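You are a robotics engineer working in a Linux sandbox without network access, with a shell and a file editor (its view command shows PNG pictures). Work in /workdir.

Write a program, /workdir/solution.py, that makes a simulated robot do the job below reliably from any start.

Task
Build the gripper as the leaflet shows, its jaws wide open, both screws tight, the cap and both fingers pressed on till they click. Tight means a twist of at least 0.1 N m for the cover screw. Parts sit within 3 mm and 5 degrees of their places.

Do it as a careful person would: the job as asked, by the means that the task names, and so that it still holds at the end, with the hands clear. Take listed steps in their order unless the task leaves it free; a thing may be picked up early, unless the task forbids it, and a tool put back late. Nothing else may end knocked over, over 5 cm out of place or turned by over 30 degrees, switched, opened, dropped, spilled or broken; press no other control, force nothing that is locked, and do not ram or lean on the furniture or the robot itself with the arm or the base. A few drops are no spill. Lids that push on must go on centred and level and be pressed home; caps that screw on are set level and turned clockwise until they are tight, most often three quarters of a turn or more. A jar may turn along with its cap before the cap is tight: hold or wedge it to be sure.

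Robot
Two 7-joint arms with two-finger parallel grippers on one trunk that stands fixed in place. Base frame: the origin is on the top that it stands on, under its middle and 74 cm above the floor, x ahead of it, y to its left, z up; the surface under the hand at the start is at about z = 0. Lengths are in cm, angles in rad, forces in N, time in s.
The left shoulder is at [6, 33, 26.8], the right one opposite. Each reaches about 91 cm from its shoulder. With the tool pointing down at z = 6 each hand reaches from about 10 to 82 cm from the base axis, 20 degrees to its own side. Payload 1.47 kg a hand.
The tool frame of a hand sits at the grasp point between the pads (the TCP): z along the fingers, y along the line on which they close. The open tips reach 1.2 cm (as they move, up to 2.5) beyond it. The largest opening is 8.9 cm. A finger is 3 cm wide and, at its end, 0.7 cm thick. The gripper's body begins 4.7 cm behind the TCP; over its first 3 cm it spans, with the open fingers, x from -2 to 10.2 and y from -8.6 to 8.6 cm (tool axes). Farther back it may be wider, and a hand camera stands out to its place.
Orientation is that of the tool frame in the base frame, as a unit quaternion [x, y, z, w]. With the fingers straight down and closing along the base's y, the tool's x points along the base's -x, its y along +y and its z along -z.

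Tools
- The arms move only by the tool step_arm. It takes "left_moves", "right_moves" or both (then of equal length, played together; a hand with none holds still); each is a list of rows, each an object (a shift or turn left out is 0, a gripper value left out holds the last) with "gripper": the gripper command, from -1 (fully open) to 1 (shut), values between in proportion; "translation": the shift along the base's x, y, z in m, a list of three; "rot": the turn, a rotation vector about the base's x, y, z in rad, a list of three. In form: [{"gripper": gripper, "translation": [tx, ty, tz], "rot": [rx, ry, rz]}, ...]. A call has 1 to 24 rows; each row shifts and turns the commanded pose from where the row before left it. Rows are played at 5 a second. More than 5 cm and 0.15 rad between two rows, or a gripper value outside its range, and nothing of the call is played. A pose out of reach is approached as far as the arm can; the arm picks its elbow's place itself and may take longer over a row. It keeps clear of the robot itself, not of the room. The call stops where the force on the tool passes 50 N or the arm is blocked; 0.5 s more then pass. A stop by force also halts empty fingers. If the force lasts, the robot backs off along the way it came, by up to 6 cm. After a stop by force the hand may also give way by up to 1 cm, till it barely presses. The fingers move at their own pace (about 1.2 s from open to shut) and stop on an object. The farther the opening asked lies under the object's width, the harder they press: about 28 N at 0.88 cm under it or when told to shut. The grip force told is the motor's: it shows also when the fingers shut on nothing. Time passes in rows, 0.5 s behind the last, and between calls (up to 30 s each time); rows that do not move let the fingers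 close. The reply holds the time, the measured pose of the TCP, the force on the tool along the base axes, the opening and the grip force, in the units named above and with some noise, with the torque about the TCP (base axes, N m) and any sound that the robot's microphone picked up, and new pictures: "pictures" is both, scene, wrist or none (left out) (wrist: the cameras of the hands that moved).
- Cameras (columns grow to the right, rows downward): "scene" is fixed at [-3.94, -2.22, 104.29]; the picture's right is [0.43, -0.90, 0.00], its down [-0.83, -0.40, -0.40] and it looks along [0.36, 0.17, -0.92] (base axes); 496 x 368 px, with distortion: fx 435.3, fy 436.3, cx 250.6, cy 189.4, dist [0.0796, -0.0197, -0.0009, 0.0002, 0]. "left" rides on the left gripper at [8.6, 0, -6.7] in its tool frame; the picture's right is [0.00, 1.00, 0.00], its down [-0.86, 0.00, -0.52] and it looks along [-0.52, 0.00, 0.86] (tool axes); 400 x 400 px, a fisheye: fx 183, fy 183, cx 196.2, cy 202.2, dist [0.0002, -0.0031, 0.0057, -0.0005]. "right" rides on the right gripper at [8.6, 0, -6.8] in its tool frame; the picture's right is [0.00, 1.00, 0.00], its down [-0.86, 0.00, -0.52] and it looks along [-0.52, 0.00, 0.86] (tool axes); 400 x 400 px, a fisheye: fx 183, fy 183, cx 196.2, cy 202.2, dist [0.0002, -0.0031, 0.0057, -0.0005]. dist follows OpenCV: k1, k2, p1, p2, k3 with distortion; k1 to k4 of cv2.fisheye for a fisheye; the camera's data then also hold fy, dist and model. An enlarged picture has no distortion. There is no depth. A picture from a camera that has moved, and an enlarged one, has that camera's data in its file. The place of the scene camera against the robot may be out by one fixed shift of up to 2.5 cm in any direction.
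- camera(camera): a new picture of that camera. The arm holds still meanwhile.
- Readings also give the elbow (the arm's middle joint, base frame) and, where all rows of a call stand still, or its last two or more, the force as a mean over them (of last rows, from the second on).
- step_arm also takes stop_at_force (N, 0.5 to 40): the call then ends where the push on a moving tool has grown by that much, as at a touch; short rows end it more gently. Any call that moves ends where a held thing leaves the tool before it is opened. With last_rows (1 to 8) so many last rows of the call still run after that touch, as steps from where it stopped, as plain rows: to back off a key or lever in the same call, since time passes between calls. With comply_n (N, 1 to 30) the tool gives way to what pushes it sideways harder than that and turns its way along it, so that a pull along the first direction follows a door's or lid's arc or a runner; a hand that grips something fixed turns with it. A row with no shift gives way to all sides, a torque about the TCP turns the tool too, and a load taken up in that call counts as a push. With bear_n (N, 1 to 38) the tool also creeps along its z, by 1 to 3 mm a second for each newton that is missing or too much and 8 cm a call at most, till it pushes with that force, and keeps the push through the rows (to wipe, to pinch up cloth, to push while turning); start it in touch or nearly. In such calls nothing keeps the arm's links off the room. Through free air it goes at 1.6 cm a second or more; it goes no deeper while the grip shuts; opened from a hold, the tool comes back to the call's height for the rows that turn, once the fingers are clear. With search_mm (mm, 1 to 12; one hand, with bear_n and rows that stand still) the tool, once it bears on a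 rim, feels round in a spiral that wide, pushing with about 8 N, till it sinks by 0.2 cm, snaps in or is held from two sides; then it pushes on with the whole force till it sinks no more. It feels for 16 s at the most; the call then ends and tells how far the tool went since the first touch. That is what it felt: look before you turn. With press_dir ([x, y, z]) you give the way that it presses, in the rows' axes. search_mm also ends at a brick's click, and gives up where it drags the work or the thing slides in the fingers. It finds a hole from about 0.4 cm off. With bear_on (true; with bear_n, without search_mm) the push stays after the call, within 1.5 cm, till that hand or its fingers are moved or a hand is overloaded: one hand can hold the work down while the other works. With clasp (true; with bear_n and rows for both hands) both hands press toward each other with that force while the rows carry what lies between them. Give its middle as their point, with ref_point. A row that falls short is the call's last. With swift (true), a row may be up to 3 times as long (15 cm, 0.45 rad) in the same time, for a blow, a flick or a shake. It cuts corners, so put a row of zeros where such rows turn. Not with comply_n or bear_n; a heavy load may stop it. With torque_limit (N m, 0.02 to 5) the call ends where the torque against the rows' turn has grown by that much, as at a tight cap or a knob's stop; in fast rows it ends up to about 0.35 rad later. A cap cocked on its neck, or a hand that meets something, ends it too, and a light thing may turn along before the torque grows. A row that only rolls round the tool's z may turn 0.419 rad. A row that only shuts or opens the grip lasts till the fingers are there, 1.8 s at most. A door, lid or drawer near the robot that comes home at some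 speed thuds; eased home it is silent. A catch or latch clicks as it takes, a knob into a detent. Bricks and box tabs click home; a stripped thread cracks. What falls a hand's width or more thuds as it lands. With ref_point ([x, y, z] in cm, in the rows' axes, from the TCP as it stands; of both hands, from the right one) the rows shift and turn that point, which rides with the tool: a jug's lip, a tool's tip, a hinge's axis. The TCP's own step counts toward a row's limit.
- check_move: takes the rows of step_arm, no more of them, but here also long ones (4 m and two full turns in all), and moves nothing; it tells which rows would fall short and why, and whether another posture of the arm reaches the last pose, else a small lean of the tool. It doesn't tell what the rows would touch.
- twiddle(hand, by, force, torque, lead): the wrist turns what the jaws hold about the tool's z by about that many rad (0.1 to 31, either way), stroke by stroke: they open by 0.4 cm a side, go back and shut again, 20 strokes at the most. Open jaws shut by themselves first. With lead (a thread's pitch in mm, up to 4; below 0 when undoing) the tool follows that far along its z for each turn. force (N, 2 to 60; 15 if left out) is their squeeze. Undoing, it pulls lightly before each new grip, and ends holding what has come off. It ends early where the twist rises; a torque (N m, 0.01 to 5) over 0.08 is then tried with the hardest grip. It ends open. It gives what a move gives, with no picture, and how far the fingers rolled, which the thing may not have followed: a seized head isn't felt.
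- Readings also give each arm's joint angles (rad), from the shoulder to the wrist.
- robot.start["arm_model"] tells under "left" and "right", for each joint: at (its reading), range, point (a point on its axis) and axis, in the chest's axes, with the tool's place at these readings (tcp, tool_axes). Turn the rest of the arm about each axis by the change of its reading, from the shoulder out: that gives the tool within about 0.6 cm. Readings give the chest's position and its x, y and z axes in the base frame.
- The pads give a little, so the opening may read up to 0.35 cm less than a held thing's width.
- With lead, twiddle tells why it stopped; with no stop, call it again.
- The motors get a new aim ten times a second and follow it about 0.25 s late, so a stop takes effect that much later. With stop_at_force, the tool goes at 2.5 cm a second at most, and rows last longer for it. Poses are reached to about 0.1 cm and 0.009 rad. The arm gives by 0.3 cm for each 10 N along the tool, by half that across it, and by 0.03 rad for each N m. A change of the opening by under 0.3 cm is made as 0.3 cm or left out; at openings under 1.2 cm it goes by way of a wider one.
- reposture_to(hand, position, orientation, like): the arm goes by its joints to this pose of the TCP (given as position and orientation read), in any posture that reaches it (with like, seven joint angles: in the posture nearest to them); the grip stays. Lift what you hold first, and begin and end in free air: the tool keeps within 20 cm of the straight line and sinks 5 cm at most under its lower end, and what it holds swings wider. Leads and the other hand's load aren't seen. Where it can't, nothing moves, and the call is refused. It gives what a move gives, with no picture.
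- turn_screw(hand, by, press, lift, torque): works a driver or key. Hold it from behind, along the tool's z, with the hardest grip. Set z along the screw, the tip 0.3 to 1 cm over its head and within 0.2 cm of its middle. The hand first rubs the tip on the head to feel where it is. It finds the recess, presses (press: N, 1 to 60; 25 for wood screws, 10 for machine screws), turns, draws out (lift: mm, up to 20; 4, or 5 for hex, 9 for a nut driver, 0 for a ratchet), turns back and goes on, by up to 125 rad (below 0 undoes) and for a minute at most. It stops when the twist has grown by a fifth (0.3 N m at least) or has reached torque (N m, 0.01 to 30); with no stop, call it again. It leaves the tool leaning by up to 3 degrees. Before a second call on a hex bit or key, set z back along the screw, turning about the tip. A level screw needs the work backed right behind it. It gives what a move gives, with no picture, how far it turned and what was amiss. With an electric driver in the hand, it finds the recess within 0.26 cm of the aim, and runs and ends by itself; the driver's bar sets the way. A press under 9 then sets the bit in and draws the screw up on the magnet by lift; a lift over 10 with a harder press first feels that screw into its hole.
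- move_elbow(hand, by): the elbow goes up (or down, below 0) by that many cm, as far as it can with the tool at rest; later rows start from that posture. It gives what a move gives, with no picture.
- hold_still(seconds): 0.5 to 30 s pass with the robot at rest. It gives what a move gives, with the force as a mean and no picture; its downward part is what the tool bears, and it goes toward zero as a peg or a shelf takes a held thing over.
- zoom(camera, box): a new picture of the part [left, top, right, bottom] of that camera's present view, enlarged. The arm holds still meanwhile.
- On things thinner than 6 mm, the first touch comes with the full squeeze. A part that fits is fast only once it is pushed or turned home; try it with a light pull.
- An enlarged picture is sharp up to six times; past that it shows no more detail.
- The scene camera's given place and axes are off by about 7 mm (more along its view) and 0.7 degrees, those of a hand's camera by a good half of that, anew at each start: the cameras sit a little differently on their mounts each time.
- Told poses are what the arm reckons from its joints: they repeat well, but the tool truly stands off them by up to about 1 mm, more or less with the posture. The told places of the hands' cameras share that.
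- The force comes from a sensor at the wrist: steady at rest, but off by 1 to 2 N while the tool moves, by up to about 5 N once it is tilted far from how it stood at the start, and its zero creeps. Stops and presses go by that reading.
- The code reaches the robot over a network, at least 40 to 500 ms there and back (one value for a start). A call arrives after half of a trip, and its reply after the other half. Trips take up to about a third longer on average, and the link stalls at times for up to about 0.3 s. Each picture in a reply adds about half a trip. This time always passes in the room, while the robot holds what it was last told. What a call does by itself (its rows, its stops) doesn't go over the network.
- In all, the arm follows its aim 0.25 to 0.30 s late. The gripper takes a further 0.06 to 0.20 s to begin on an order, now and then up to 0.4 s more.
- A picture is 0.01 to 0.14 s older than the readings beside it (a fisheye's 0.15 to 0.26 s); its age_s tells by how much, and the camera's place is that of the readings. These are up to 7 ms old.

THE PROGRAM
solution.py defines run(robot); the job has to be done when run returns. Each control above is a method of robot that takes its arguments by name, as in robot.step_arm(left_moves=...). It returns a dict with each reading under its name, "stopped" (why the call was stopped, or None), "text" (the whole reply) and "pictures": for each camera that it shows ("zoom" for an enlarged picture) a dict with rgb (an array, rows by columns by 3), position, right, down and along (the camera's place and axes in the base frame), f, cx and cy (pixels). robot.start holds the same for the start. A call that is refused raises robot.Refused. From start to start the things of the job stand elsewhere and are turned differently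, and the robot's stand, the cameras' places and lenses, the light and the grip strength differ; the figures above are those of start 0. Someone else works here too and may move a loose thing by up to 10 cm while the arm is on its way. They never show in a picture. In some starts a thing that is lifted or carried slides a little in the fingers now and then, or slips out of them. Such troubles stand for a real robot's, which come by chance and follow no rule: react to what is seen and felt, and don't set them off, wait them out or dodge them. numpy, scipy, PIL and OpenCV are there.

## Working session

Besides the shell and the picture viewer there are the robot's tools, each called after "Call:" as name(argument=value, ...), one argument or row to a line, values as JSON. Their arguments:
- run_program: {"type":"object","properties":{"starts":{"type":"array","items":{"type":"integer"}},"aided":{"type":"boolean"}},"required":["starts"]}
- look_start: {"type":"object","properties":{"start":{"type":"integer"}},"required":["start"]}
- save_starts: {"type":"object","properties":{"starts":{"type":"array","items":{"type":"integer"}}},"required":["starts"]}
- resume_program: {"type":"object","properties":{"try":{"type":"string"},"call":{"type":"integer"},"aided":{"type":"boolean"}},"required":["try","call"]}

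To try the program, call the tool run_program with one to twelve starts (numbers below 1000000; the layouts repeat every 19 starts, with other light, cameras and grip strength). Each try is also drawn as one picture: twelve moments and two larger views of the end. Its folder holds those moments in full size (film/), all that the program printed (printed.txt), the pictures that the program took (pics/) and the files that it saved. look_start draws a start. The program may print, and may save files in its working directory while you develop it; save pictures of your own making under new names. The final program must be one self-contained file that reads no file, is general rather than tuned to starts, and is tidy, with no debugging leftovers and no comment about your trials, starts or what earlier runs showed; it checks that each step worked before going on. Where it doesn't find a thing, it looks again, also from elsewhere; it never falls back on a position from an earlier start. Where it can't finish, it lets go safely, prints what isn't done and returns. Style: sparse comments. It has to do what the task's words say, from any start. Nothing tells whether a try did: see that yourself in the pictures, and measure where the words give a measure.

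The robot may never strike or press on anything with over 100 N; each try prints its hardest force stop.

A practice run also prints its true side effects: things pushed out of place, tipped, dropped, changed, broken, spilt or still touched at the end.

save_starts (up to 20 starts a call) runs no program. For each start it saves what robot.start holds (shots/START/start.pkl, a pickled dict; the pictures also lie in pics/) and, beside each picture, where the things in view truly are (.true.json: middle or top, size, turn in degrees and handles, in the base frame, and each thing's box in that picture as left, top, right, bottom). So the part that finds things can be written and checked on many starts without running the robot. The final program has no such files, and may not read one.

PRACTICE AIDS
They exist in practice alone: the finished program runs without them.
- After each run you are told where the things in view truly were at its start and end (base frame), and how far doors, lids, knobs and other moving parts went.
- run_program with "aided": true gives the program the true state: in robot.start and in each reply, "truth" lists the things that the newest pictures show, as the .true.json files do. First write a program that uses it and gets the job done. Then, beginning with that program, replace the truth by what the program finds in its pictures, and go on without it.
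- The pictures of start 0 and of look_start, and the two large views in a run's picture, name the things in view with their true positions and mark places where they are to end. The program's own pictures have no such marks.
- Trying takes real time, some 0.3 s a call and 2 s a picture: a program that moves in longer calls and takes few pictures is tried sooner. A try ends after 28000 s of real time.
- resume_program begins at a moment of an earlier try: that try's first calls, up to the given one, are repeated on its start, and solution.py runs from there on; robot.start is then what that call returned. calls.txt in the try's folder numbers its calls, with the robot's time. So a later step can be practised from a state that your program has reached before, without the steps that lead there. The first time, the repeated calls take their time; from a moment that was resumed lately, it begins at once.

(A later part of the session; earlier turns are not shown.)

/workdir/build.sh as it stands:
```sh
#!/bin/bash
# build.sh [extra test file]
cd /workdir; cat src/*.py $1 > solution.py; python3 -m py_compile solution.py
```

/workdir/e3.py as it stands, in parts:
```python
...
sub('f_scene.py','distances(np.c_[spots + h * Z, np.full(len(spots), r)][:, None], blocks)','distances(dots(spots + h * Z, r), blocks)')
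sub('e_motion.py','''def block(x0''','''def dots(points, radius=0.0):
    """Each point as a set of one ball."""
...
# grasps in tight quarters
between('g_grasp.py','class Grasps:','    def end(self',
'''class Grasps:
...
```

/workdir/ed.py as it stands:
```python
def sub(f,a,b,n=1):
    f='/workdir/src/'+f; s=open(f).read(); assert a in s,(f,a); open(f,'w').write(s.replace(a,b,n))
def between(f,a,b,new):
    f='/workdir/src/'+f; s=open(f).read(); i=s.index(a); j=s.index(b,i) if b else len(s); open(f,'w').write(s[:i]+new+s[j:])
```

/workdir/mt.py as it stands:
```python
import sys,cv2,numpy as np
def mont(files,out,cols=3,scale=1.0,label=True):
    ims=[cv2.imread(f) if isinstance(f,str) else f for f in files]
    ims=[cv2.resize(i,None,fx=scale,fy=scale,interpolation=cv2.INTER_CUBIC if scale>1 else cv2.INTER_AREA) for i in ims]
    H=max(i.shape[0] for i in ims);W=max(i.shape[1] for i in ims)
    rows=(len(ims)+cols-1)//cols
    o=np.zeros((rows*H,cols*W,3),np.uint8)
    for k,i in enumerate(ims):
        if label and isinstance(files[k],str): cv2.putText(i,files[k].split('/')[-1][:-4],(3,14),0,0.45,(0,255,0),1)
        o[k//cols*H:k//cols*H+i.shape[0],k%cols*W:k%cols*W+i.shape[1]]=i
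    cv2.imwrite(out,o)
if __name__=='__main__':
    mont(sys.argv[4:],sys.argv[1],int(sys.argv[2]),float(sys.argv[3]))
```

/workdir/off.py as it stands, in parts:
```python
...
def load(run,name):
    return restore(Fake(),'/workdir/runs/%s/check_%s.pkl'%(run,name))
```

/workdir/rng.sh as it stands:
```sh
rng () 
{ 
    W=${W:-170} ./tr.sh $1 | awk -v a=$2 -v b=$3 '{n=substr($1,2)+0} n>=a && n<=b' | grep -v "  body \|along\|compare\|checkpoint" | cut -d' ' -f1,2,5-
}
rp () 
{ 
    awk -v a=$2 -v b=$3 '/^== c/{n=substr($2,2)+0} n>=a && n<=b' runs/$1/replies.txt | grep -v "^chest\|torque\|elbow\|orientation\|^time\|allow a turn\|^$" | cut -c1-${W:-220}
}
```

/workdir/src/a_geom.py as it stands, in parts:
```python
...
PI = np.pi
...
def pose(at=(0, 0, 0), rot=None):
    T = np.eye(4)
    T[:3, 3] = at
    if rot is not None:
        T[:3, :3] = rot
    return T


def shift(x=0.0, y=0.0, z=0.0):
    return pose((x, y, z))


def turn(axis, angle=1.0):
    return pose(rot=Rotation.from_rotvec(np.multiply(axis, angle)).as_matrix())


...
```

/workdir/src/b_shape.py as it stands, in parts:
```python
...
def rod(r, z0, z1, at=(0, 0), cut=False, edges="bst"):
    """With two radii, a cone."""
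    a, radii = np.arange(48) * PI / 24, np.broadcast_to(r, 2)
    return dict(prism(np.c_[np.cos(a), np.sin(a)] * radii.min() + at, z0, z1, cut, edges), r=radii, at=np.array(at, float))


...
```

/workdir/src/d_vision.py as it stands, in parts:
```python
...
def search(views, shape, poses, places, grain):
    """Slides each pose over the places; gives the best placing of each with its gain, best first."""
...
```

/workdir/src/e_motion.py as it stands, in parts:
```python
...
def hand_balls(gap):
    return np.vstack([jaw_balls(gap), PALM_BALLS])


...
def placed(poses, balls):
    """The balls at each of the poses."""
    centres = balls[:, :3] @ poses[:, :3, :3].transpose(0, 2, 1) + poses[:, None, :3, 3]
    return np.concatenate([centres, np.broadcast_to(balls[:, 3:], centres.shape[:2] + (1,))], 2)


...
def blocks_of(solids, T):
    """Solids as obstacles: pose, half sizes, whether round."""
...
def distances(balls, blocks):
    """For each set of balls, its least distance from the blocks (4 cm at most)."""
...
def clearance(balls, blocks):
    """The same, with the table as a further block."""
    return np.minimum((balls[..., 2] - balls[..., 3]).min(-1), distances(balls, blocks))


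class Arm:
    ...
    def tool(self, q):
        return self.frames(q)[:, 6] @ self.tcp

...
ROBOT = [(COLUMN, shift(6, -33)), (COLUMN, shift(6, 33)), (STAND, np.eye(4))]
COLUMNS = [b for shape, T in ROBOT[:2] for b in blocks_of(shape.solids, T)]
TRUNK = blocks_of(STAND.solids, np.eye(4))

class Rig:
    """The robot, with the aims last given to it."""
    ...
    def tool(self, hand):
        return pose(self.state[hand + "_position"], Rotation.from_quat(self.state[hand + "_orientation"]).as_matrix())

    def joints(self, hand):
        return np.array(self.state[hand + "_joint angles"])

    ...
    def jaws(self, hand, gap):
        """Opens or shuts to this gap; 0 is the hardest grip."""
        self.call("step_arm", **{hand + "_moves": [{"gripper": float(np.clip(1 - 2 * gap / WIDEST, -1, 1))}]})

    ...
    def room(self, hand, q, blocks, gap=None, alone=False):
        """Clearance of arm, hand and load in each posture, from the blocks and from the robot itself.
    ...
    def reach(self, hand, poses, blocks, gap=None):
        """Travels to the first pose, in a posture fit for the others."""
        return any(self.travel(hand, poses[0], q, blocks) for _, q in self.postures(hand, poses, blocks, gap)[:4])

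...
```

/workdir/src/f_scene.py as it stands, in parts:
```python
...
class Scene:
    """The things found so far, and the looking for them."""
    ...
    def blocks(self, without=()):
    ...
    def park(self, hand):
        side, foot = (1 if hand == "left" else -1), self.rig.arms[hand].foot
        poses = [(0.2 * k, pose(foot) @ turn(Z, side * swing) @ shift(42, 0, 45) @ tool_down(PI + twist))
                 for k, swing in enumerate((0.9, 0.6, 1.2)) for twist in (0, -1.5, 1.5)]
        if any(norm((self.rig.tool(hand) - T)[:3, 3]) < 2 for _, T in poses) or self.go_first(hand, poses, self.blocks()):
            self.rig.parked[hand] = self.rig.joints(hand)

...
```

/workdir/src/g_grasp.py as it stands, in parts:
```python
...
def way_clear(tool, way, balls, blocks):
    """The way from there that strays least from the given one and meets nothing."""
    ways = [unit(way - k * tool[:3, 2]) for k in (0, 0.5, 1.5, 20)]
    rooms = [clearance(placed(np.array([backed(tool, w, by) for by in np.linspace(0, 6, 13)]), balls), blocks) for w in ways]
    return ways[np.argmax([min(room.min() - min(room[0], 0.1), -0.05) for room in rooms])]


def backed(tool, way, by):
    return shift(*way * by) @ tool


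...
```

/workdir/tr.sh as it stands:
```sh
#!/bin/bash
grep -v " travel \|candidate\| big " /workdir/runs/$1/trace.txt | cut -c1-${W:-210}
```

```bash
cd /workdir; awk '/checkpoint cap/{f=1} f' runs/034_start21/trace.txt | cut -c1-230 | head -70
```

```text
c692 v195 t1486 cpu100 checkpoint cap_692
c703 v198 t1507 cpu101 identify cap 0.73/26.6 0.73/26.7 0.62/16.2 0.29/-2.2
c703 v198 t1507 cpu101 inspect right cap 3 [ 12.27 -39.57   0.06   1.54   0.2 ] True [  12.26  -39.58    0.06 -140.22    0.03] low 0.06 0.73 0.96
c703 v198 t1507 cpu102 pick right cap cost 3.36 grasp [ -0.79   0.     3.25 180.   135.  ] tool [ 13.05 -39.63   3.31  -4.04 135.02]
c707 v198 t1516 cpu102 refused right [-0.28 -0.36 -0.04  2.9  -0.19  1.37 -0.13] stuck [-0.01  0.   -0.01 -0.05 -0.01  0.04 -0.02]
c710 v198 t1520 cpu102 refused right [-0.53 -0.37  0.22  2.91 -0.12  1.36 -0.21] stuck [ 0.24  0.01 -0.27 -0.05 -0.08  0.06  0.06]
c717 v198 t1532 cpu102 refused right [-1.14  0.54  0.96  2.58  2.67 -1.15 -2.74] stuck [-0.11  0.04  0.11 -0.03 -0.04 -0.08  0.04]
c718 v198 t1534 cpu102 RETRY no clear way
c718 v198 t1534 cpu102 checkpoint cap_718
c729 v201 t1552 cpu103 identify cap 0.74/27.3 0.73/27.1 0.63/16.4 0.29/-2.5
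c729 v201 t1552 cpu103 inspect right cap 3 [ 12.27 -39.6    0.05 177.26   0.35] True [  12.26  -39.61    0.05 -128.61    0.06] low 0.05 0.74 0.96
c729 v201 t1552 cpu104 pick right cap cost 4.05 grasp [ -1.37   0.     2.96  -0.   120.  ] tool [ 13.5  -40.2    3.01 154.61 120.02]
c738 v201 t1570 cpu104 refused right [-1.06  0.74  0.6   2.35  2.81 -1.28  0.37] stuck [ 0.2  -0.1  -0.23 -0.01  0.1   0.01 -0.17]
c741 v201 t1574 cpu104 refused right [-0.92  0.69  0.43  2.34  2.88 -1.25  0.25] stuck [ 0.05 -0.06 -0.07  0.    0.03 -0.01 -0.06]
c752 v201 t1596 cpu104 refused right [-0.02  0.74 -0.6   2.33 -2.98 -1.23 -0.42] stuck [-0.12 -0.09  0.14 -0.   -0.06 -0.01  0.12]
c761 v201 t1613 cpu104 refused right [-2.08 -1.07  1.68  2.63  0.54  1.72  2.25] stuck [-0.04  0.61 -0.03  0.03 -0.37 -0.22  0.43]
c762 v201 t1615 cpu104 RETRY no clear way
c762 v201 t1615 cpu104 checkpoint cap_762
c771 v204 t1631 cpu105 identify cap 0.74/27.7 0.74/27.7 0.62/16.2 0.29/-2.1
c771 v204 t1631 cpu105 inspect right cap 3 [ 12.26 -39.58   0.08   0.28   0.06] True [  12.26  -39.59    0.08 -155.27    0.01] low 0.08 0.74 0.96
c771 v204 t1631 cpu106 pick right cap cost 4.19 grasp [ -0.79   0.     3.25 180.   135.  ] tool [ 12.89 -40.07   3.33 -37.33 135.01]
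c776 v204 t1641 cpu106 refused right [-0.59 -0.3  -0.12  2.85 -0.07  1.37 -0.  ] stuck [ 0.18 -0.1  -0.07  0.01 -0.03  0.03 -0.03]
c783 v204 t1654 cpu106 refused right [-1.52  0.57  0.95  2.51  2.78 -1.14 -2.66] stuck [-0.08  0.06  0.1  -0.02 -0.04 -0.06  0.08]
c793 v204 t1674 cpu106 refused right [ 0.1   0.56 -0.92  2.5  -2.87 -1.11  2.64] stuck [-0.32 -0.16  0.38 -0.02 -0.14 -0.01  0.23]
c794 v204 t1676 cpu106 RETRY no clear way
c794 v204 t1676 cpu106 checkpoint cap_794
c807 v207 t1699 cpu107 identify cap 0.72/26.6 0.73/26.8 0.60/15.3 0.35/1.2
c807 v207 t1699 cpu107 inspect right cap 3 [ 12.25 -39.56   0.07   3.53   0.48] True [ 12.25 -39.57   0.07 -72.     0.05] low 0.07 0.72 0.94
c807 v207 t1699 cpu108 pick right cap cost 4.90 grasp [ -1.2    0.     2.86  -0.   120.  ] tool [ 12.78 -40.65   2.93 116.22 119.96]
c815 v207 t1716 cpu108 refused right [-0.51  0.74 -0.6   2.35 -2.82 -1.28 -0.38] glided [-0.01 -0.03  0.01  0.   -0.01 -0.01  0.02]
c816 v208 t1716 cpu108 last look [ 0.04 -0.11 -0.01  0.03  0.03  0.  ] 0.77 18.41
c817 v208 t1718 cpu108 RETRY fell short
c817 v208 t1718 cpu108 checkpoint looking_817
c835 v213 t1751 cpu109   body [ 0.04  0.02  0.07  0.07 -0.14 -0.07] 0.84 0.83 drift [-0.02 -0.02 -0.03]
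c835 v213 t1751 cpu109   jaw [ 0.01  0.01  0.01 -0.04  0.01  0.06] 0.74 43.21
c835 v213 t1751 cpu109   jaw [-0.01 -0.01 -0.   -0.01 -0.03 -0.04] 0.77 36.01
c835 v213 t1751 cpu109 checkpoint cap_835
c844 v216 t1768 cpu110 identify cap 0.75/28.3 0.75/28.4 0.63/16.8 0.31/-0.9
c844 v216 t1768 cpu110 inspect right cap 3 [ 12.23 -39.57   0.07   0.57   0.13] True [ 12.23 -39.57   0.07 -17.95   0.01] low 0.07 0.75 0.96
c844 v216 t1768 cpu111 pick right cap cost 5.08 grasp [ -0.79   0.     3.25 180.   135.  ] tool [ 12.38 -40.35   3.32 -79.12 135.  ]
c849 v216 t1777 cpu111 refused right [-1.1  -0.33 -0.09  2.88  0.12  1.37  0.13] stuck [ 0.47 -0.2  -0.26  0.04 -0.18  0.02  0.01]
c851 v216 t1780 cpu111 refused right [-1.   -0.34 -0.2   2.88  0.09  1.36  0.16] stuck [ 0.36 -0.2  -0.14  0.04 -0.15  0.02 -0.02]
c857 v216 t1791 cpu111 refused right [-0.37  0.55 -0.95  2.55 -2.7  -1.15  2.71] stuck [ 0.09  0.05 -0.1  -0.02  0.04 -0.06 -0.05]
c858 v216 t1792 cpu111 RETRY no clear way
c858 v216 t1792 cpu111 checkpoint cap_858
c866 v219 t1804 cpu111 identify cap 0.75/28.2 0.75/28.2 0.63/16.6 0.31/-1.4
c866 v219 t1804 cpu111 inspect right cap 3 [ 12.29 -39.57   0.08 103.24   0.23] True [  12.29  -39.58    0.08 -109.64    0.05] low 0.08 0.75 0.96
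c866 v219 t1804 cpu112 pick right cap cost 5.76 grasp [ -1.2    0.     2.86  -0.   120.  ] tool [ 12.92 -40.6    2.94 122.19 119.98]
c874 v219 t1820 cpu112 refused right [-0.43  0.75 -0.61  2.34 -2.84 -1.27 -0.39] glided [ 0.   -0.02  0.01  0.   -0.01 -0.    0.01]
c875 v220 t1820 cpu112 last look [-0.   -0.06 -0.02  0.04  0.04  0.  ] 0.76 18.51
c876 v220 t1822 cpu112 RETRY fell short
c876 v220 t1822 cpu112 checkpoint cap_876
c886 v223 t1841 cpu113 identify cap 0.73/26.8 0.73/26.7 0.61/15.7 0.30/-1.8
c886 v223 t1841 cpu113 inspect right cap 3 [ 12.26 -39.58   0.07 123.18   0.28] True [ 12.26 -39.59   0.07 -99.12   0.04] low 0.07 0.73 0.96
c886 v223 t1841 cpu114 pick right cap cost 6.64 grasp [ -1.2    0.     2.86  -0.   120.  ] tool [ 12.87 -40.62   2.93 120.81 119.97]
c893 v223 t1856 cpu114 refused right [-0.45  0.75 -0.6   2.34 -2.84 -1.27 -0.39] glided [-0.02 -0.01  0.02 -0.01 -0.01 -0.01  0.02]
c894 v224 t1856 cpu114 last look [ 0.03 -0.08 -0.01  0.02  0.04  0.  ] 0.76 18.51
c895 v224 t1858 cpu114 RETRY fell short
c895 v224 t1858 cpu114 checkpoint cap_895
c905 v227 t1875 cpu115 identify cap 0.73/27.3 0.73/27.3 0.61/15.4 0.26/-4.2
c905 v227 t1875 cpu115 inspect right cap 3 [ 12.27 -39.59   0.08   0.45   0.35] True [ 12.27 -39.59   0.08 -77.33   0.05] low 0.08 0.73 0.96
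c905 v227 t1875 cpu115 pick right cap cost 6.78 grasp [ -0.59   0.     3.12 180.   150.  ] tool [ 12.68 -40.02   3.2  -45.99 149.96]
c912 v227 t1889 cpu115 refused right [-0.86 -0.68  0.06  3.03  0.03  1.32 -0.03] stuck [ 0.03  0.02 -0.04 -0.03 -0.02  0.02  0.02]
c913 v227 t1890 cpu115 RETRY no clear way
c913 v227 t1890 cpu115 checkpoint looking_913
c929 v232 t1916 cpu117   body [ 0.04  0.03  0.07  0.11 -0.11 -0.02] 0.84 0.83 drift [ 0.   -0.02 -0.04]
c929 v232 t1916 cpu117   jaw [ 0.    0.    0.   -0.01 -0.02  0.1 ] 0.75 43.41
c929 v232 t1916 cpu117   jaw [-0.   -0.   -0.   -0.02 -0.03 -0.06] 0.78 36.01
c929 v232 t1916 cpu117 checkpoint cap_929
c938 v235 t1933 cpu118 identify cap 0.75/28.3 0.75/28.4 0.63/16.7 0.30/-1.5
```

```bash
cd /workdir; . ./rng.sh; rp 034_start21 704 718 | grep -vE "^left|^chest|_force|_torque|_gap|elbow" | cut -c1-420 | head -60; rp 034_start21 815 817 | grep -vE "^left|^chest|_force|_torque|_gap|elbow" | cut -c1-420; ls *.py; cat runs/028_start0/printed.txt | cut -c1-400 | head -20
```

```text
== c704 step_arm {'right_moves': "1 x {'gripper': 0.2584269662921348}"}
right_position: [18.65, -33.65, 17.61]
right_mean force: [-0.9, 0.55, -0.13]
right_joint angles: [0.218, -1.04, 0.017, 2.918, -0.136, 1.573, -0.45]
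right_position: [16.66, -43.14, 14.31]
right_joint angles: [-0.321, -0.328, -0.07, 2.702, -0.234, 1.536, -0.201]
== c706 step_arm {'right_moves': "2 x {'translation': [-0.0085, 0.0086, -0.013], 'rot': [0.0012, 0.0006, -0.0003]}"}
right_position: [14.9, -41.32, 11.72]
right_joint angles: [-0.302, -0.346, -0.056, 2.805, -0.215, 1.456, -0.164]
== c707 step_arm {'right_moves': "2 x {'translation': [-0.0097, 0.0085, -0.012], 'rot': [-0.0012, -0.0006, 0.0002]}"}
right_position: [13.94, -40.48, 10.46]
right_joint angles: [-0.293, -0.354, -0.051, 2.857, -0.204, 1.412, -0.148]
right hand out of reach, approached as far as the arm can: row 2 (row 2: the arm would meet the robot's body; short by 1.7 cm and 0.0 rad)
== c708 step_arm {'right_moves': "1 x {'translation': [0.0105, -0.0087, 0.0125], 'rot': [0.0021, -0.0004, 0.0003]}"}
right_position: [14.94, -41.37, 11.74]
right_joint angles: [-0.302, -0.347, -0.058, 2.805, -0.215, 1.456, -0.166]
== c709 step_arm {'right_moves': "1 x {'translation': [-0.0092, 0.0094, -0.0116], 'rot': [0.0002, -0.0028, 0.0018]}"}
right_position: [14.02, -40.41, 10.5]
right_joint angles: [-0.29, -0.353, -0.049, 2.855, -0.201, 1.414, -0.147]
== c710 step_arm {'right_moves': "1 x {'translation': [-0.0102, 0.0077, -0.0124], 'rot': [-0.0026, 0.0015, -0.0013]}"}
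right_position: [13.99, -40.35, 10.48]
right_joint angles: [-0.29, -0.356, -0.047, 2.857, -0.199, 1.414, -0.145]
right hand out of reach, approached as far as the arm can: row 1 (row 1: the arm would meet the robot's body; short by 1.7 cm and 0.0 rad)
== c711 step_arm {'right_moves': "1 x {'translation': [0.0008, -0.0006, 0.0007], 'rot': [0.0016, -0.0014, 0.0003]}"}
right_position: [14.07, -40.4, 10.55]
right_joint angles: [-0.291, -0.358, -0.052, 2.854, -0.199, 1.415, -0.155]
right_position: [17.79, -43.83, 15.62]
right_joint angles: [-0.318, -0.318, -0.079, 2.646, -0.236, 1.574, -0.222]
right_position: [45.05, -41.64, 9.39]
right_joint angles: [-0.579, -0.045, 0.236, 2.569, 0.735, 0.602, -1.101]
right_position: [40.14, -57.42, 6.72]
right_joint angles: [-0.942, 0.218, 0.654, 2.492, 1.733, -0.367, -2.004]
right_position: [16.66, -43.13, 14.35]
right_joint angles: [-1.285, 0.485, 1.056, 2.424, 2.691, -1.353, -2.875]
== c716 step_arm {'right_moves': "2 x {'translation': [-0.0083, 0.0084, -0.0132], 'rot': [-0.0003, -0.0014, 0.0018]}"}
right_position: [14.97, -41.41, 11.71]
right_joint angles: [-1.276, 0.565, 1.086, 2.506, 2.648, -1.278, -2.744]
== c717 step_arm {'right_moves': "2 x {'translation': [-0.0099, 0.0087, -0.0119], 'rot': [0.0002, 0.0014, -0.0018]}"}
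right_position: [13.96, -40.49, 10.4]
right_joint angles: [-1.246, 0.583, 1.07, 2.55, 2.635, -1.225, -2.7]
right hand out of reach, approached as far as the arm can: row 2 (row 2: the arm would meet the robot's body; short by 1.7 cm and 0.0 rad)
== c718 step_arm {'right_moves': "1 x {'translation': [0.0107, -0.0089, 0.0128], 'rot': [-0.0016, -0.0044, 0.0025]}"}
right_position: [15.0, -41.38, 11.67]
right_joint angles: [-1.283, 0.559, 1.094, 2.512, 2.648, -1.271, -2.745]
== c815 step_arm {'right_moves': "2 x {'translation': [-0.0097, 0.0049, -0.021], 'rot': [0.0242, 0.0169, 0.0079]}"}
right_position: [12.99, -40.77, 9.48]
right_joint angles: [-0.515, 0.717, -0.595, 2.353, -2.833, -1.285, -0.365]
right hand out of reach, approached as far as the arm can: row 2 (row 2: the arm would meet the robot's body; short by 0.6 cm and 0.0 rad)
== c816 zoom {'camera': 'right', 'box': [160, 232, 226, 298]}
== c817 step_arm {'right_moves': "4 x {'translation': [0.0001, -0.0003, -0.0095], 'rot': [0.0001, 0.0001, 0.0]}"}
right_position: [13.01, -40.78, 9.39]
right_joint angles: [-0.515, 0.719, -0.595, 2.351, -2.833, -1.283, -0.365]
right hand out of reach, approached as far as the arm can: row 1 (row 1: the arm would meet the robot's body; short by 0.8 cm and 0.0 rad)
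crop.py
dev.py
e1.py
e2.py
e3.py
ed.py
fits.py
lib0.py
mont.py
mt.py
off.py
p1.py
p2.py
rect.py
shapes_dev.py
solution.py
t1.py
t10.py
t11.py
t12.py
t13.py
t14.py
t15.py
t16.py
t17.py
t18.py
t19.py
t2.py
t20.py
t21.py
t22.py
t23.py
t24.py
t3.py
t4.py
t5.py
t6.py
t7.py
t8.py
t9.py
x1.py
x2.py
x3.py
xi.py
xp.py
xr.py
left hand would fall short: row 2 (row 2: the arm would meet the robot's body; short by 10.5 cm and 0.0 rad; no clear posture reaches the last pose from here)
left hand would fall short: row 2 (row 2: the arm would meet the robot's body; short by 7.9 cm and 0.0 rad; no clear posture reaches the last pose from here)
left hand would fall short: row 2 (row 2: the arm would meet the robot's body; short by 7.7 cm and 0.0 rad; no clear posture reaches the last pose from here)
left hand would fall short: row 2 (row 2: the arm would meet the robot's body; short by 7.4 cm and 0.0 rad; no clear posture reaches the last pose from here)
```

```bash
cd /workdir; cat > xp2.py <<'E'
def run(robot):
    import re, json
    rig = Rig(robot); sc = Scene(rig); hand = "right"; out = []
    sc.park("left")
    rig.jaws(hand, 3.3)
    for centre, azs in (((6, -33), (-0.8, 0.6)), ((0, 0), (-0.3, -1.1))):
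      for az in azs:
        d = np.array([np.cos(az), np.sin(az), 0]); c = np.r_[centre, 0.0]
        for tilt, side in ((0, 0), (0.5, 0), (0.8, 0), (1.05, 0), (1.35, 0), (0.8, 0.9), (1.2, 1.4)):
            for roll in (0, PI / 2, PI):
                e = turn(Z, side)[:3, :3] @ d
                zax = -np.cos(tilt) * Z - np.sin(tilt) * e
                y = np.cross(Z, e); R = np.c_[np.cross(y, zax), y, zax]
                T = pose(c + 27 * d + 24 * Z, R) @ turn(Z, roll)
                try:
                    if not rig.reach(hand, [T], sc.blocks()): continue
                except Failed: continue
                for z in (2, 6, 11):
                    rows = [{"translation": [0, 0, (z - 24) / 100]}, {"translation": (-0.27 * d).tolist()}]
                    text = robot.check_move(right_moves=rows)["text"]
                    out.append(dict(T=(shift(z=z - 24) @ rig.tool(hand)).tolist(), d=d.tolist(), q=rig.joints(hand).tolist(), text=text, key=[centre, az, tilt, side, roll, z]))
    json.dump(out, open("probe.json", "w"))
    print(len(out))
E
./build.sh xp2.py
```

```text
(no output)
```

Call:
run_program(
  starts=[0],
)

```text
start 0: the program ran to its end; ended at 369 s after 331 calls; force stops 0; side effects: none; picture: runs/035_start0/film.png
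truly, at the start (base frame, cm): gripper body middle [32.1, 8.5, 4.4], turned -102.0 degrees; toothed slide middle [29.8, 42.0, 2.6], turned -90.0 degrees; red finger pad middle [44.1, 18.5, 1.6], turned -158.0 degrees; toothed slide middle [21.5, 38.0, 2.2], turned -11.0 degrees; red finger pad middle [63.6, 38.5, 1.6], turned 138.0 degrees; brass pinion middle [14.6, -6.0, 1.3], turned -56.0 degrees; blue slotted cover middle [35.3, -13.5, 1.3], turned -90.0 degrees; flanged bush middle [34.9, -33.5, 0.8], turned 73.0 degrees; gripper finger middle [30.0, 22.2, 1.1], turned -112.0 degrees; gripper finger middle [41.9, 31.9, 1.9], turned -12.0 degrees; yellow shaft cap middle [22.3, 2.4, 0.7], turned 144.0 degrees; cover screw middle [41.4, 5.0, 0.4], turned 129.0 degrees; cover screw middle [22.6, 6.4, 0.4], turned -37.0 degrees; gripper leaflet middle [62.3, 7.4, 13.3], turned -90.0 degrees; cross screwdriver middle [44.3, -16.5, 2.4], turned -90.0 degrees; jaw board middle [36.8, 36.5, 0.5], turned -90.0 degrees
truly, at the end (base frame, cm): gripper body middle [32.1, 8.5, 4.4], turned -102.0 degrees; toothed slide middle [29.8, 42.0, 2.6], turned -90.0 degrees; red finger pad middle [44.1, 18.5, 1.6], turned -158.0 degrees; toothed slide middle [21.5, 38.0, 2.2], turned -11.0 degrees; red finger pad middle [63.6, 38.5, 1.6], turned 138.0 degrees; brass pinion middle [14.6, -6.0, 1.3], turned -56.0 degrees; blue slotted cover middle [35.3, -13.5, 1.3], turned -90.0 degrees; flanged bush middle [34.9, -33.5, 0.8], turned 73.0 degrees; gripper finger middle [30.0, 22.2, 1.1], turned -112.0 degrees; gripper finger middle [41.9, 31.9, 1.9], turned -12.0 degrees; yellow shaft cap middle [22.3, 2.4, 0.7], turned 144.0 degrees; cover screw middle [41.4, 5.0, 0.4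], turned 129.0 degrees; cover screw middle [22.6, 6.4, 0.4], turned -37.0 degrees; cover board middle [36.8, -16.5, 0.9], turned -90.0 degrees; cross screwdriver middle [44.3, -16.5, 2.4], turned -90.0 degrees
177
```

```bash
cd /workdir; ./build.sh; cat > t25.py <<'E'
from dev import *
import re
P=json.load(open('runs/035_start0/probe.json'))
from collections import OrderedDict
rows=OrderedDict(); pts=[]
for p in P:
    m=re.search(r'row (\d): ([^;]*); short by ([\d.]+) cm and ([\d.]+) rad',p['text'])
    k=p['key']; key=(tuple(k[0]),k[1],k[2],k[3],round(k[4],1))
    if not m: rows.setdefault(key,[]).append('ok'); continue
    why='B' if "robot's body" in m[2] else m[2][:14]
    r=float(m[3]); rows.setdefault(key,[]).append('%s%s:%.1f'%(why,'' if m[1]=='2' else '(r1)',r))
    if why=='B' and m[1]=='2': pts.append((k,shift(*-(27-r)*np.array(p['d']))@np.array(p['T']),p['q']))
for k,v in rows.items(): print(k,*v)
pickle.dump(pts,open('probe_pts.pkl','wb'))
E
python3 t25.py
```

```text
((6, -33), -0.8, 0, 0, 0) B:19.7 B:18.1 B:17.9
((6, -33), -0.8, 0, 0, 1.6) joint 4 at its:18.0 joint 2, 4 at :16.4 B:14.1
((6, -33), -0.8, 0, 0, 3.1) joint 4 at its:18.0 joint 2, 4 at :16.4 joint 2, 4 at :13.1
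((6, -33), -0.8, 0.5, 0, 0) B:14.7 B:13.2 B:14.2
((6, -33), -0.8, 0.5, 0, 1.6) B:11.7 B:11.4 B:10.8
((6, -33), -0.8, 0.5, 0, 3.1) B:9.0 B:10.4 B:9.7
((6, -33), -0.8, 0.8, 0, 0) B:9.3 B:10.8 B:13.4
((6, -33), -0.8, 0.8, 0, 1.6) B:11.0 B:11.4 B:10.7
((6, -33), -0.8, 0.8, 0, 3.1) B:8.7 B:10.8 B:10.0
((6, -33), -0.8, 1.05, 0, 0) B:8.9 B:10.8 B:10.1
((6, -33), -0.8, 1.05, 0, 1.6) B:10.8 B:11.2 B:10.5
((6, -33), -0.8, 1.05, 0, 3.1) B:8.7 B:10.8 B:10.1
((6, -33), -0.8, 0.8, 0.9, 0) B:10.3 B:11.3 B:10.7
((6, -33), -0.8, 0.8, 0.9, 1.6) B:10.1 B:10.6 B:10.1
((6, -33), -0.8, 0.8, 0.9, 3.1) B:10.3 B:11.3 B:10.7
((6, -33), -0.8, 1.2, 1.4, 0) B:12.8 B:12.8 B:11.4
((6, -33), -0.8, 1.2, 1.4, 1.6) B:12.9 B:12.4 B:9.4
((6, -33), -0.8, 1.2, 1.4, 3.1) B:12.8 B:12.8 B:11.4
((6, -33), 0.6, 0, 0, 0) joint 4 at its:18.0 B:17.9 B:17.9
((6, -33), 0.6, 0, 0, 1.6) joint 4 at its:18.0 joint 2, 4 at :16.4 joint 4 at its:13.8
((6, -33), 0.6, 0, 0, 3.1) joint 4 at its:18.0 joint 2, 4 at :16.4 joint 2, 4 at :13.1
((6, -33), 0.6, 0.5, 0, 0) B:14.6 B:13.1 B:14.5
((6, -33), 0.6, 0.5, 0, 1.6) B:12.0 B:11.7 B:10.6
((6, -33), 0.6, 0.5, 0, 3.1) B:9.1 B:10.7 B:9.7
((6, -33), 0.6, 0.8, 0, 0) B:9.0 B:11.0 B:9.7
((6, -33), 0.6, 0.8, 0, 1.6) B:11.2 B:11.5 B:10.3
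((6, -33), 0.6, 0.8, 0, 3.1) B:9.0 B:11.0 B:9.7
((6, -33), 0.6, 1.05, 0, 1.6) B:11.1 B:11.5 B:10.3
((6, -33), 0.6, 1.05, 0, 3.1) B:9.0 B:11.1 B:9.8
((6, -33), 0.6, 0.8, 0.9, 0) B:10.3 B:11.8 B:10.7
((6, -33), 0.6, 0.8, 0.9, 1.6) B:10.6 B:11.4 B:10.1
((6, -33), 0.6, 0.8, 0.9, 3.1) B:10.3 B:11.8 B:10.7
((6, -33), 0.6, 1.2, 1.4, 0) B:10.8 B:11.5 B:10.8
((6, -33), 0.6, 1.2, 1.4, 1.6) B:10.4 B:10.1 B:10.0
((6, -33), 0.6, 1.2, 1.4, 3.1) B:10.8 B:11.5 B:10.8
((0, 0), -0.3, 0, 0, 0) B:13.4 B:11.7 B:10.4
((0, 0), -0.3, 0, 0, 1.6) B:10.1 B:9.0 B:7.3
((0, 0), -0.3, 0, 0, 3.1) B:8.3 B:6.7 B:5.2
((0, 0), -0.3, 0.5, 0, 0) B:6.8 B:7.6 B:4.9
((0, 0), -0.3, 0.5, 0, 1.6) B:8.4 B:8.4 B:6.0
((0, 0), -0.3, 0.5, 0, 3.1) B:6.5 B:7.6 B:4.9
((0, 0), -0.3, 0.8, 0, 0) B:6.5 B:7.3 B:4.8
((0, 0), -0.3, 0.8, 0, 1.6) B:8.9 B:6.8 B:5.1
((0, 0), -0.3, 0.8, 0, 3.1) B:6.5 B:7.3 B:4.8
((0, 0), -0.3, 1.05, 0, 0) B:6.9 B:7.2 B:4.6
((0, 0), -0.3, 1.05, 0, 1.6) B:8.6 B:6.8 B:4.8
((0, 0), -0.3, 1.05, 0, 3.1) B:6.9 B:7.2 B:4.6
((0, 0), -0.3, 0.8, 0.9, 0) B:8.0 B:8.6 B:6.2
((0, 0), -0.3, 0.8, 0.9, 1.6) B:8.0 B:6.9 B:4.9
((0, 0), -0.3, 0.8, 0.9, 3.1) B:8.0 B:8.6 B:6.2
((0, 0), -0.3, 1.2, 1.4, 0) B:8.4 B:8.6 B:5.9
((0, 0), -0.3, 1.2, 1.4, 1.6) B:7.0 B:7.0 B:5.1
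((0, 0), -0.3, 1.2, 1.4, 3.1) B:8.4 B:8.6 B:5.9
((0, 0), -1.1, 0.8, 0.9, 0) B(r1):8.0 B(r1):3.9 B:6.3
((0, 0), -1.1, 0.8, 0.9, 1.6) B:8.0 B:6.9 B:4.9
((0, 0), -1.1, 0.8, 0.9, 3.1) B(r1):8.1 B(r1):3.9 B:6.3
((0, 0), -1.1, 1.2, 1.4, 0) B(r1):7.6 B(r1):3.5 B:5.9
((0, 0), -1.1, 1.2, 1.4, 1.6) B:7.0 B:7.0 B:5.1
((0, 0), -1.1, 1.2, 1.4, 3.1) B(r1):7.6 B(r1):3.7 B:5.9
```

```bash
cd /workdir; cat > t26.py <<'E'
from dev import *
from scipy.optimize import least_squares
pts=pickle.load(open('probe_pts.pkl','rb'))
for centre in ((6,-33),(0,0)):
  S=[(k,T) for k,T,q in pts if tuple(k[0])==centre]
  Ts=np.array([T for k,T in S]); c=np.array(centre,float)
  for gap in (0,3.3,6,8.9):
    B=placed(Ts,hand_balls(gap))
    def d(p):
        sp=p.reshape(-1,2)
        return np.min([(norm(B[...,:3]-np.r_[c,z],axis=-1)-B[...,3]-r).min(1) for z,r in sp],axis=0)
    best=None
    for p0 in ([6,8,14,7,22,8],[3,7,10,8,20,9],[5,8,16,9,27,10]):
        r=least_squares(d,np.array(p0,float),loss='soft_l1',f_scale=0.3)
        if best is None or r.cost<best.cost: best=r
    print(centre,gap,best.x,round(best.cost,2),np.sort(d(best.x))[[0,3,10,-10,-4,-1]])
    if gap==3.3:
        for (k,T),e in zip(S,d(best.x)):
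            if abs(e)>0.7: print('   ',k[1:],round(e,1))
E
python3 t26.py
```

```text
(6, -33) 0 [ 7.734  8.858  9.595 -9.854 21.784  8.428] 12.77 [-1.964 -1.416 -0.935  1.069  1.54   2.104]
(6, -33) 3.3 [ 6.208  8.234 13.5    7.494 22.805  8.436] 6.27 [-1.165 -1.117 -0.794  0.395  1.258  2.482]
    [-0.8, 0, 0, 0, 2] 1.4
    [-0.8, 0.5, 0, 0, 2] 1.4
    [-0.8, 0.8, 0, 0, 11] 2.5
    [-0.8, 1.05, 0, 0, 2] -0.7
    [-0.8, 1.05, 0, 3.141592653589793, 2] -0.9
    [-0.8, 1.2, 1.4, 1.5707963267948966, 11] -0.9
    [0.6, 0.5, 0, 0, 2] 1.3
    [0.6, 0.8, 0, 0, 2] -0.9
    [0.6, 0.8, 0, 0, 11] -1.2
    [0.6, 1.2, 1.4, 0, 2] -1.2
    [0.6, 1.2, 1.4, 0, 6] -0.9
    [0.6, 1.2, 1.4, 0, 11] -0.8
    [0.6, 1.2, 1.4, 1.5707963267948966, 2] -1.2
    [0.6, 1.2, 1.4, 1.5707963267948966, 6] -1.0
    [0.6, 1.2, 1.4, 3.141592653589793, 2] -1.1
    [0.6, 1.2, 1.4, 3.141592653589793, 6] -0.9
    [0.6, 1.2, 1.4, 3.141592653589793, 11] -0.7
(6, -33) 6 [ 6.605  7.931 14.821  7.142 24.85   8.98 ] 10.35 [-1.373 -1.077 -0.668  1.121  1.612  2.188]
(6, -33) 8.9 [ 7.331  7.522 16.664  7.433 30.588 11.735] 20.04 [-2.139 -1.535 -1.011  2.279  2.642  2.886]
(0, 0) 0 [ 4.608  5.708 15.399  1.609 29.55   0.954] 9.21 [-1.245 -1.085 -0.903  0.987  1.127  1.86 ]
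(0, 0) 3.3 [ 3.78   5.224  8.802  3.079 16.478  0.864] 2.56 [-1.11  -0.755 -0.361  0.232  0.513  0.684]
    [-0.3, 0, 0, 1.5707963267948966, 2] -1.1
    [-0.3, 0.8, 0, 1.5707963267948966, 6] -1.1
    [-0.3, 0.8, 0.9, 1.5707963267948966, 6] -0.8
    [-1.1, 0.8, 0.9, 1.5707963267948966, 6] -0.8
(0, 0) 6 [ 4.287  5.233 10.653  1.795 17.111  0.478] 6.98 [-2.047 -0.865 -0.762  0.673  1.478  1.618]
(0, 0) 8.9 [ 3.975  5.755 15.713  1.855 29.966 -1.191] 17.7 [-2.522 -2.327 -1.494  1.659  2.368  2.847]
```

```bash
cd /workdir; python3 - <<'E'
from ed import *
sub('e_motion.py','''COLUMNS = [b for shape, T in ROBOT[:2] for b in blocks_of(shape.solids, T)]
''','''BERTH = [rod(6.5, 0, 1.4), rod(7.3, 1.4, 3), rod(8.1, 3, 9), rod(7.5, 9, 34)]   # what the robot keeps free round a column
COLUMNS = [b for _, T in ROBOT[:2] for b in blocks_of(BERTH, T)]
''')
sub('g_grasp.py','''    rooms = [clearance(placed(np.array([backed(tool, w, by) for by in np.linspace(0, 6, 13)]), balls), blocks) for w in ways]
    return ways[np.argmax([min(room.min() - min(room[0], 0.1), -0.05) for room in rooms])]''',
'''    paths = [placed(np.array([backed(tool, w, by) for by in np.linspace(0, 6, 13)]), balls) for w in ways]
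    rooms = [np.minimum(clearance(path, blocks), distances(path, COLUMNS + TRUNK) - np.linspace(0, 1, 13)) for path in paths]
    return ways[np.argmax([min(room.min() - min(room[0], 0.1), -0.05) for room in rooms])]''')
E
grep -E "checkpoint|verify|jaw |jaws|descent|felt|RETRY|touch|press" runs/034_start25/trace.txt | cut -c1-170 | awk '/checkpoint checking/{n++} n<2' | awk '!/ jaw /{print} / jaw /{ if ($0 ~ /\[ ?-?0\.[1-9]/ || $0 ~ /\[ ?-?[1-9]/) print}' | grep -v touch | head -120
```

```text
c85 v38 t100 cpu9 big jaw board [ 34.78  27.89  -0.   -92.51   0.03] 0.77 182.35 0.99
c85 v38 t100 cpu30 checkpoint slide_85
c118 v48 t172 cpu33   descent left 0.08 [-0.01 -0.04 -0.08  0.08 -0.05  0.23] [ 0.2 -0.1  0.2]
c123 v50 t175 cpu34 verify slide [ 0.03 -0.01  0.04  0.42 -0.14  0.04] 0.87 0.84 body [32.93 -0.41 -0.03 81.02  0.22]
c124 v50 t178 cpu34 checkpoint slide_124
c157 v60 t225 cpu37   descent left 0.06 [-0.04 -0.07 -0.06 -0.13 -0.12 -0.04] [-0.6 -0.4 -0.7]
c162 v62 t228 cpu37 verify slide [ 0.08 -0.02  0.04  0.08 -0.18 -0.06] 0.80 0.78 body [32.89 -0.36 -0.04 81.07  0.13]
c163 v62 t231 cpu37 checkpoint pinion_163
c196 v72 t284 cpu42   descent left 0.08 [ 0.01  0.01 -0.08 -0.14 -0.11 -0.13] [-0.4  0.2  0.3]
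c201 v74 t288 cpu43 verify pinion [-0.01 -0.02  0.06  0.55 -0.52  0.56] 0.70 0.69 body [32.81 -0.36 -0.05 81.03  0.11]
c204 v74 t295 cpu43 checkpoint cover_204
c240 v84 t351 cpu47   descent left 0.08 [-0.01 -0.   -0.08 -0.06  0.03 -0.07] [ 0.2 -0.3 -0.6]
c245 v86 t354 cpu47 verify cover [ 0.04 -0.    0.04  0.2  -0.11  0.02] 0.90 0.88 body [32.99 -0.37 -0.07 81.12  0.31]
c246 v86 t357 cpu47 checkpoint screw_246
c274 v91 t403 cpu54 RETRY the screw had to be laid down first
c274 v91 t403 cpu54 checkpoint screw_274
c323 v106 t473 cpu60   descent left 0.00 [-0.   -0.03 -0.   -0.23  0.17  0.  ] [-0.7 -0.2 -0.4]
c328 v108 t476 cpu60 verify screw [ 0.02 -0.01 -0.13 -0.1   1.05  0.  ] 0.79 0.77 body [32.79 -0.35 -0.   80.95  0.21]
c329 v108 t480 cpu60 checkpoint screw_329
c356 v113 t524 cpu65 RETRY the screw had to be laid down first
c356 v113 t524 cpu65 checkpoint screw_356
c408 v126 t602 cpu70   descent left 0.05 [-0.05  0.03 -0.05  0.2   0.06  0.  ] [-0.4  0.1  1. ]
c413 v128 t606 cpu71 verify screw [ 0.02  0.02 -0.12 -0.48 -0.06  0.  ] 0.82 0.82 body [33.08 -0.32  0.03 80.78  0.16]
c415 v128 t611 cpu71 checkpoint tightening_415
c652 v189 t1139 cpu94 RETRY fell short
c675 v190 t1184 cpu97 checkpoint tightening_675
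c768 v205 t1352 cpu110 checkpoint putting_768
c775 v208 t1360 cpu111 checkpoint bush_775
c894 v262 t1517 cpu139   descent left 0.12 [ 0.01 -0.03 -0.12  0.11  0.1   0.  ] [-0.9 -1.9  3.5]
c899 v264 t1521 cpu139 verify bush [ 0.05  0.02  0.05 -0.82 -0.76 -0.  ] 0.82 0.80 body [33.02 -0.32 -0.02 80.14  0.09]
c901 v264 t1525 cpu139 checkpoint cap_901
c933 v274 t1571 cpu143   descent left 0.01 [-0.02 -0.   -0.01 -0.11 -0.09  0.  ] [ 0.2 -0.5  0.2]
c938 v276 t1575 cpu144 verify cap [ 0.02 -0.01  0.04  0.59  0.32  0.  ] 0.79 0.78 body [32.91 -0.38 -0.12 80.    0.07]
c939 v276 t1578 cpu144 checkpoint finger_939
c965 v281 t1623 cpu151 RETRY the finger had to be laid down first
c965 v281 t1623 cpu151 checkpoint finger_965
c1006 v291 t1681 cpu154   descent left 0.14 [-0.04 -0.   -0.14  0.28 -0.15  0.19] [-0.8  0.2  2.6]
c1011 v293 t1684 cpu154 verify finger [-0.03 -0.02  0.16 -0.58 -0.07 -0.3 ] 0.73 0.69 body [32.79 -0.35 -0.03 80.15  0.1 ]
c1014 v293 t1691 cpu154 checkpoint finger_1014
c1019 v294 t1700 cpu155   press 28 [ 0.11 -0.08 -0.05] [-0.2 -0.5  0.8] snap
c1020 v294 t1702 cpu155 checkpoint finger_1020
c1310 v427 t2101 cpu270 RETRY no finger found
c1310 v427 t2101 cpu270 checkpoint finger_1310
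c1428 v476 t2301 cpu310 RETRY a thing left the jaws
c1430 v476 t2305 cpu310 checkpoint finger_1430
c1457 v483 t2349 cpu320 RETRY the finger had to be laid down first
c1457 v483 t2349 cpu320 checkpoint finger_1457
c1497 v493 t2406 cpu326   descent left 0.14 [-0.01  0.05 -0.14  0.03 -0.19  0.19] [-0.1  0.8  2.2]
c1502 v495 t2410 cpu326 verify finger [-0.06 -0.01  0.16 -0.58 -0.22 -0.13] 0.75 0.75 body [32.79 -0.4   0.05 80.15  0.19]
c1507 v495 t2424 cpu327 checkpoint finger_1507
c1515 v496 t2441 cpu327   press 28 [ 0.14  0.1  -0.01] [-0.5 -0.9  0.9] snap
c1516 v496 t2443 cpu327 checkpoint pad_1516
c1559 v506 t2512 cpu333   descent left 0.05 [ 0.01 -0.04 -0.05  0.09  0.03 -0.18] [-0.3  0.2 -0.1]
c1564 v508 t2515 cpu333 verify pad [ 0.09  0.06 -0.    0.49  1.38 -1.06] 0.91 0.89 body [32.82 -0.45 -0.08 80.11  0.13]
c1565 v508 t2518 cpu333 checkpoint pad_1565
c1595 v518 t2560 cpu339   descent left 2.01 [-0.08 -0.   -2.01  0.39 -0.1  -0.09] [-0.3  0.6 -1.1]
c1596 v518 t2579 cpu339   felt left -0.06 [ 0.03 -0.04  0.06  0.18  0.33 -0.16] [-0.8 -0.5  6. ]
c1601 v520 t2583 cpu339 verify pad [-0.05 -0.01 -0.03 -0.21 -3.66  0.92] 0.92 0.90 body [32.86 -0.3   0.   80.07  0.08]
c1602 v520 t2586 cpu339 checkpoint checking_1602
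c1613 v523 t2604 cpu342 jaws [np.float64(-0.0603678535767056), np.float64(0.16559177225082777)]
c1628 v526 t2630 cpu344   jaw [0.17 0.01 0.02 0.19 0.36 0.63] 0.74 141.31
c1628 v526 t2630 cpu344 jaws [np.float64(-0.02485633814883048), np.float64(0.33772062747765563)]
c1643 v529 t2655 cpu347 RETRY the jaws are not wide open
```

```bash
cd /workdir; . ./rng.sh; rng 034_start25 1602 1700 | cut -c1-170 | head -50; rp 034_start25 1616 1621 | grep -E "^==|position|wrist_force|stop" | cut -c1-200
```

```text
c1613 v523   jaw [ 0.02  0.01  0.   -0.07 -0.27  0.87] 0.76 141.11
c1613 v523   jaw [ 0.02  0.05 -0.02  0.33  0.17 -0.93] 0.77 111.31
c1613 v523 jaws [np.float64(-0.0603678535767056), np.float64(0.16559177225082777)]
c1617 v523   reply step_arm {'stopped': "stopped in row 14 (right hand): touch"}
c1618 v523   reply step_arm {'stopped': "stopped in row 10 (right hand): touch"}
c1628 v526   jaw [-0.04  0.04 -0.02  0.04 -0.33 -0.07] 0.74 133.81
c1628 v526   jaw [0.17 0.01 0.02 0.19 0.36 0.63] 0.74 141.31
c1628 v526 jaws [np.float64(-0.02485633814883048), np.float64(0.33772062747765563)]
c1631 v526   reply step_arm {'stopped': "stopped in row 14 (right hand): touch"}
c1632 v526   reply step_arm {'stopped': "stopped in row 8 (right hand): touch"}
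c1643 v529   jaw [-0.01  0.   -0.01 -0.06 -0.04 -0.55] 0.76 135.71
c1643 v529   jaw [-0.01 -0.01 -0.01  0.06  0.13  0.09] 0.73 141.11
c1643 v529 RETRY the jaws are not wide open
c1651 v532   jaw [-0.01  0.01  0.02  0.03 -0.12 -0.11] 0.81 144.11
c1651 v532   jaw [ 0.    0.   -0.    0.11  0.14 -0.19] 0.76 101.11
c1651 v532 jaws [np.float64(-0.0008708005566733235), np.float64(0.32956126929295504)]
c1654 v532   reply step_arm {'stopped': "stopped in row 14 (right hand): touch"}
c1655 v532   reply step_arm {'stopped': "stopped in row 8 (right hand): touch"}
c1666 v535   jaw [ 0.01  0.   -0.01 -0.   -0.02 -0.09] 0.76 134.11
c1666 v535   jaw [-0.01 -0.   -0.01 -0.02  0.01  0.38] 0.73 139.51
c1666 v535 jaws [np.float64(-0.015499121937631699), np.float64(0.31995796216393657)]
c1669 v535   reply step_arm {'stopped': "stopped in row 14 (right hand): touch"}
c1670 v535   reply step_arm {'stopped': "stopped in row 9 (right hand): touch"}
c1680 v538   jaw [-0.19  0.01  0.02  0.09 -0.18  0.48] 0.74 134.21
c1680 v538   jaw [ 0.18  0.01  0.02  0.08 -0.02 -0.11] 0.75 142.51
c1680 v538 RETRY the jaws are not wide open
c1688 v541   jaw [ 0.02 -0.    0.01  0.03 -0.09 -0.64] 0.78 141.51
c1688 v541   jaw [ 0.   -0.01 -0.02 -0.1  -0.01  0.19] 0.79 96.91
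c1688 v541 jaws [np.float64(0.16090240078033968), np.float64(0.4985402029845969)]
c1691 v541   reply step_arm {'stopped': "stopped in row 14 (right hand): touch"}
c1692 v541   reply step_arm {'stopped': "stopped in row 9 (right hand): touch"}
left_position: [32.14, 65.94, 45.01]
left_wrist_force: [0.0, 0.2, -0.4]
right_position: [32.72, -1.54, 18.8]
right_wrist_force: [0.1, -0.6, -0.7]
== c1617 step_arm {'right_moves': "14 x {'translation': [0.0, 0.0, -0.0039], 'rot': [0.0, 0.0, 0.0]}", 'stop_at_force': 4}
left_position: [32.14, 65.95, 45.02]
left_wrist_force: [0.1, 0.3, -0.5]
right_position: [32.76, -1.49, 14.04]
right_wrist_force: [0.0, -0.7, 0.4]
stopped in row 14 (right hand): the force on the tool changed by as much as was asked; the commanded pose now lies on the row's line, as far along as the tool got
== c1618 step_arm {'right_moves': "18 x {'translation': [-0.0001, -0.0006, -0.0004], 'rot': [0.0, 0.0, 0.0]}", 'stop_at_force': 5}
left_position: [32.13, 65.95, 45.02]
left_wrist_force: [-0.1, 0.3, -0.6]
right_position: [32.67, -1.72, 14.04]
right_wrist_force: [-0.1, -1.7, 1.5]
stopped in row 10 (right hand): the force on the tool changed by as much as was asked; the commanded pose now lies on the row's line, as far along as the tool got
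== c1619 step_arm {'right_moves': "3 x {'translation': [0.0001, 0.0007, -0.002], 'rot': [0.0, 0.0, 0.0]}"}
left_position: [32.13, 65.95, 45.02]
left_wrist_force: [0.2, 0.5, -0.5]
right_position: [32.8, -1.43, 13.98]
right_wrist_force: [-2.6, -5.6, 14.0]
== c1620 step_arm {'right_moves': "8 x {'translation': [0.0, 0.0, 0.0088], 'rot': [0.0, 0.0, 0.0]}"}
left_position: [32.14, 65.95, 45.02]
left_wrist_force: [0.0, 0.2, -0.5]
right_position: [32.74, -1.45, 20.33]
right_wrist_force: [0.2, -0.7, -0.3]
== c1621 step_arm {'right_moves': "1 x {'gripper': -1.0}"}
left_position: [32.13, 65.95, 45.02]
left_wrist_force: [0.1, 0.4, -0.3]
right_position: [32.73, -1.46, 20.28]
right_wrist_force: [0.1, -0.7, -0.5]
```

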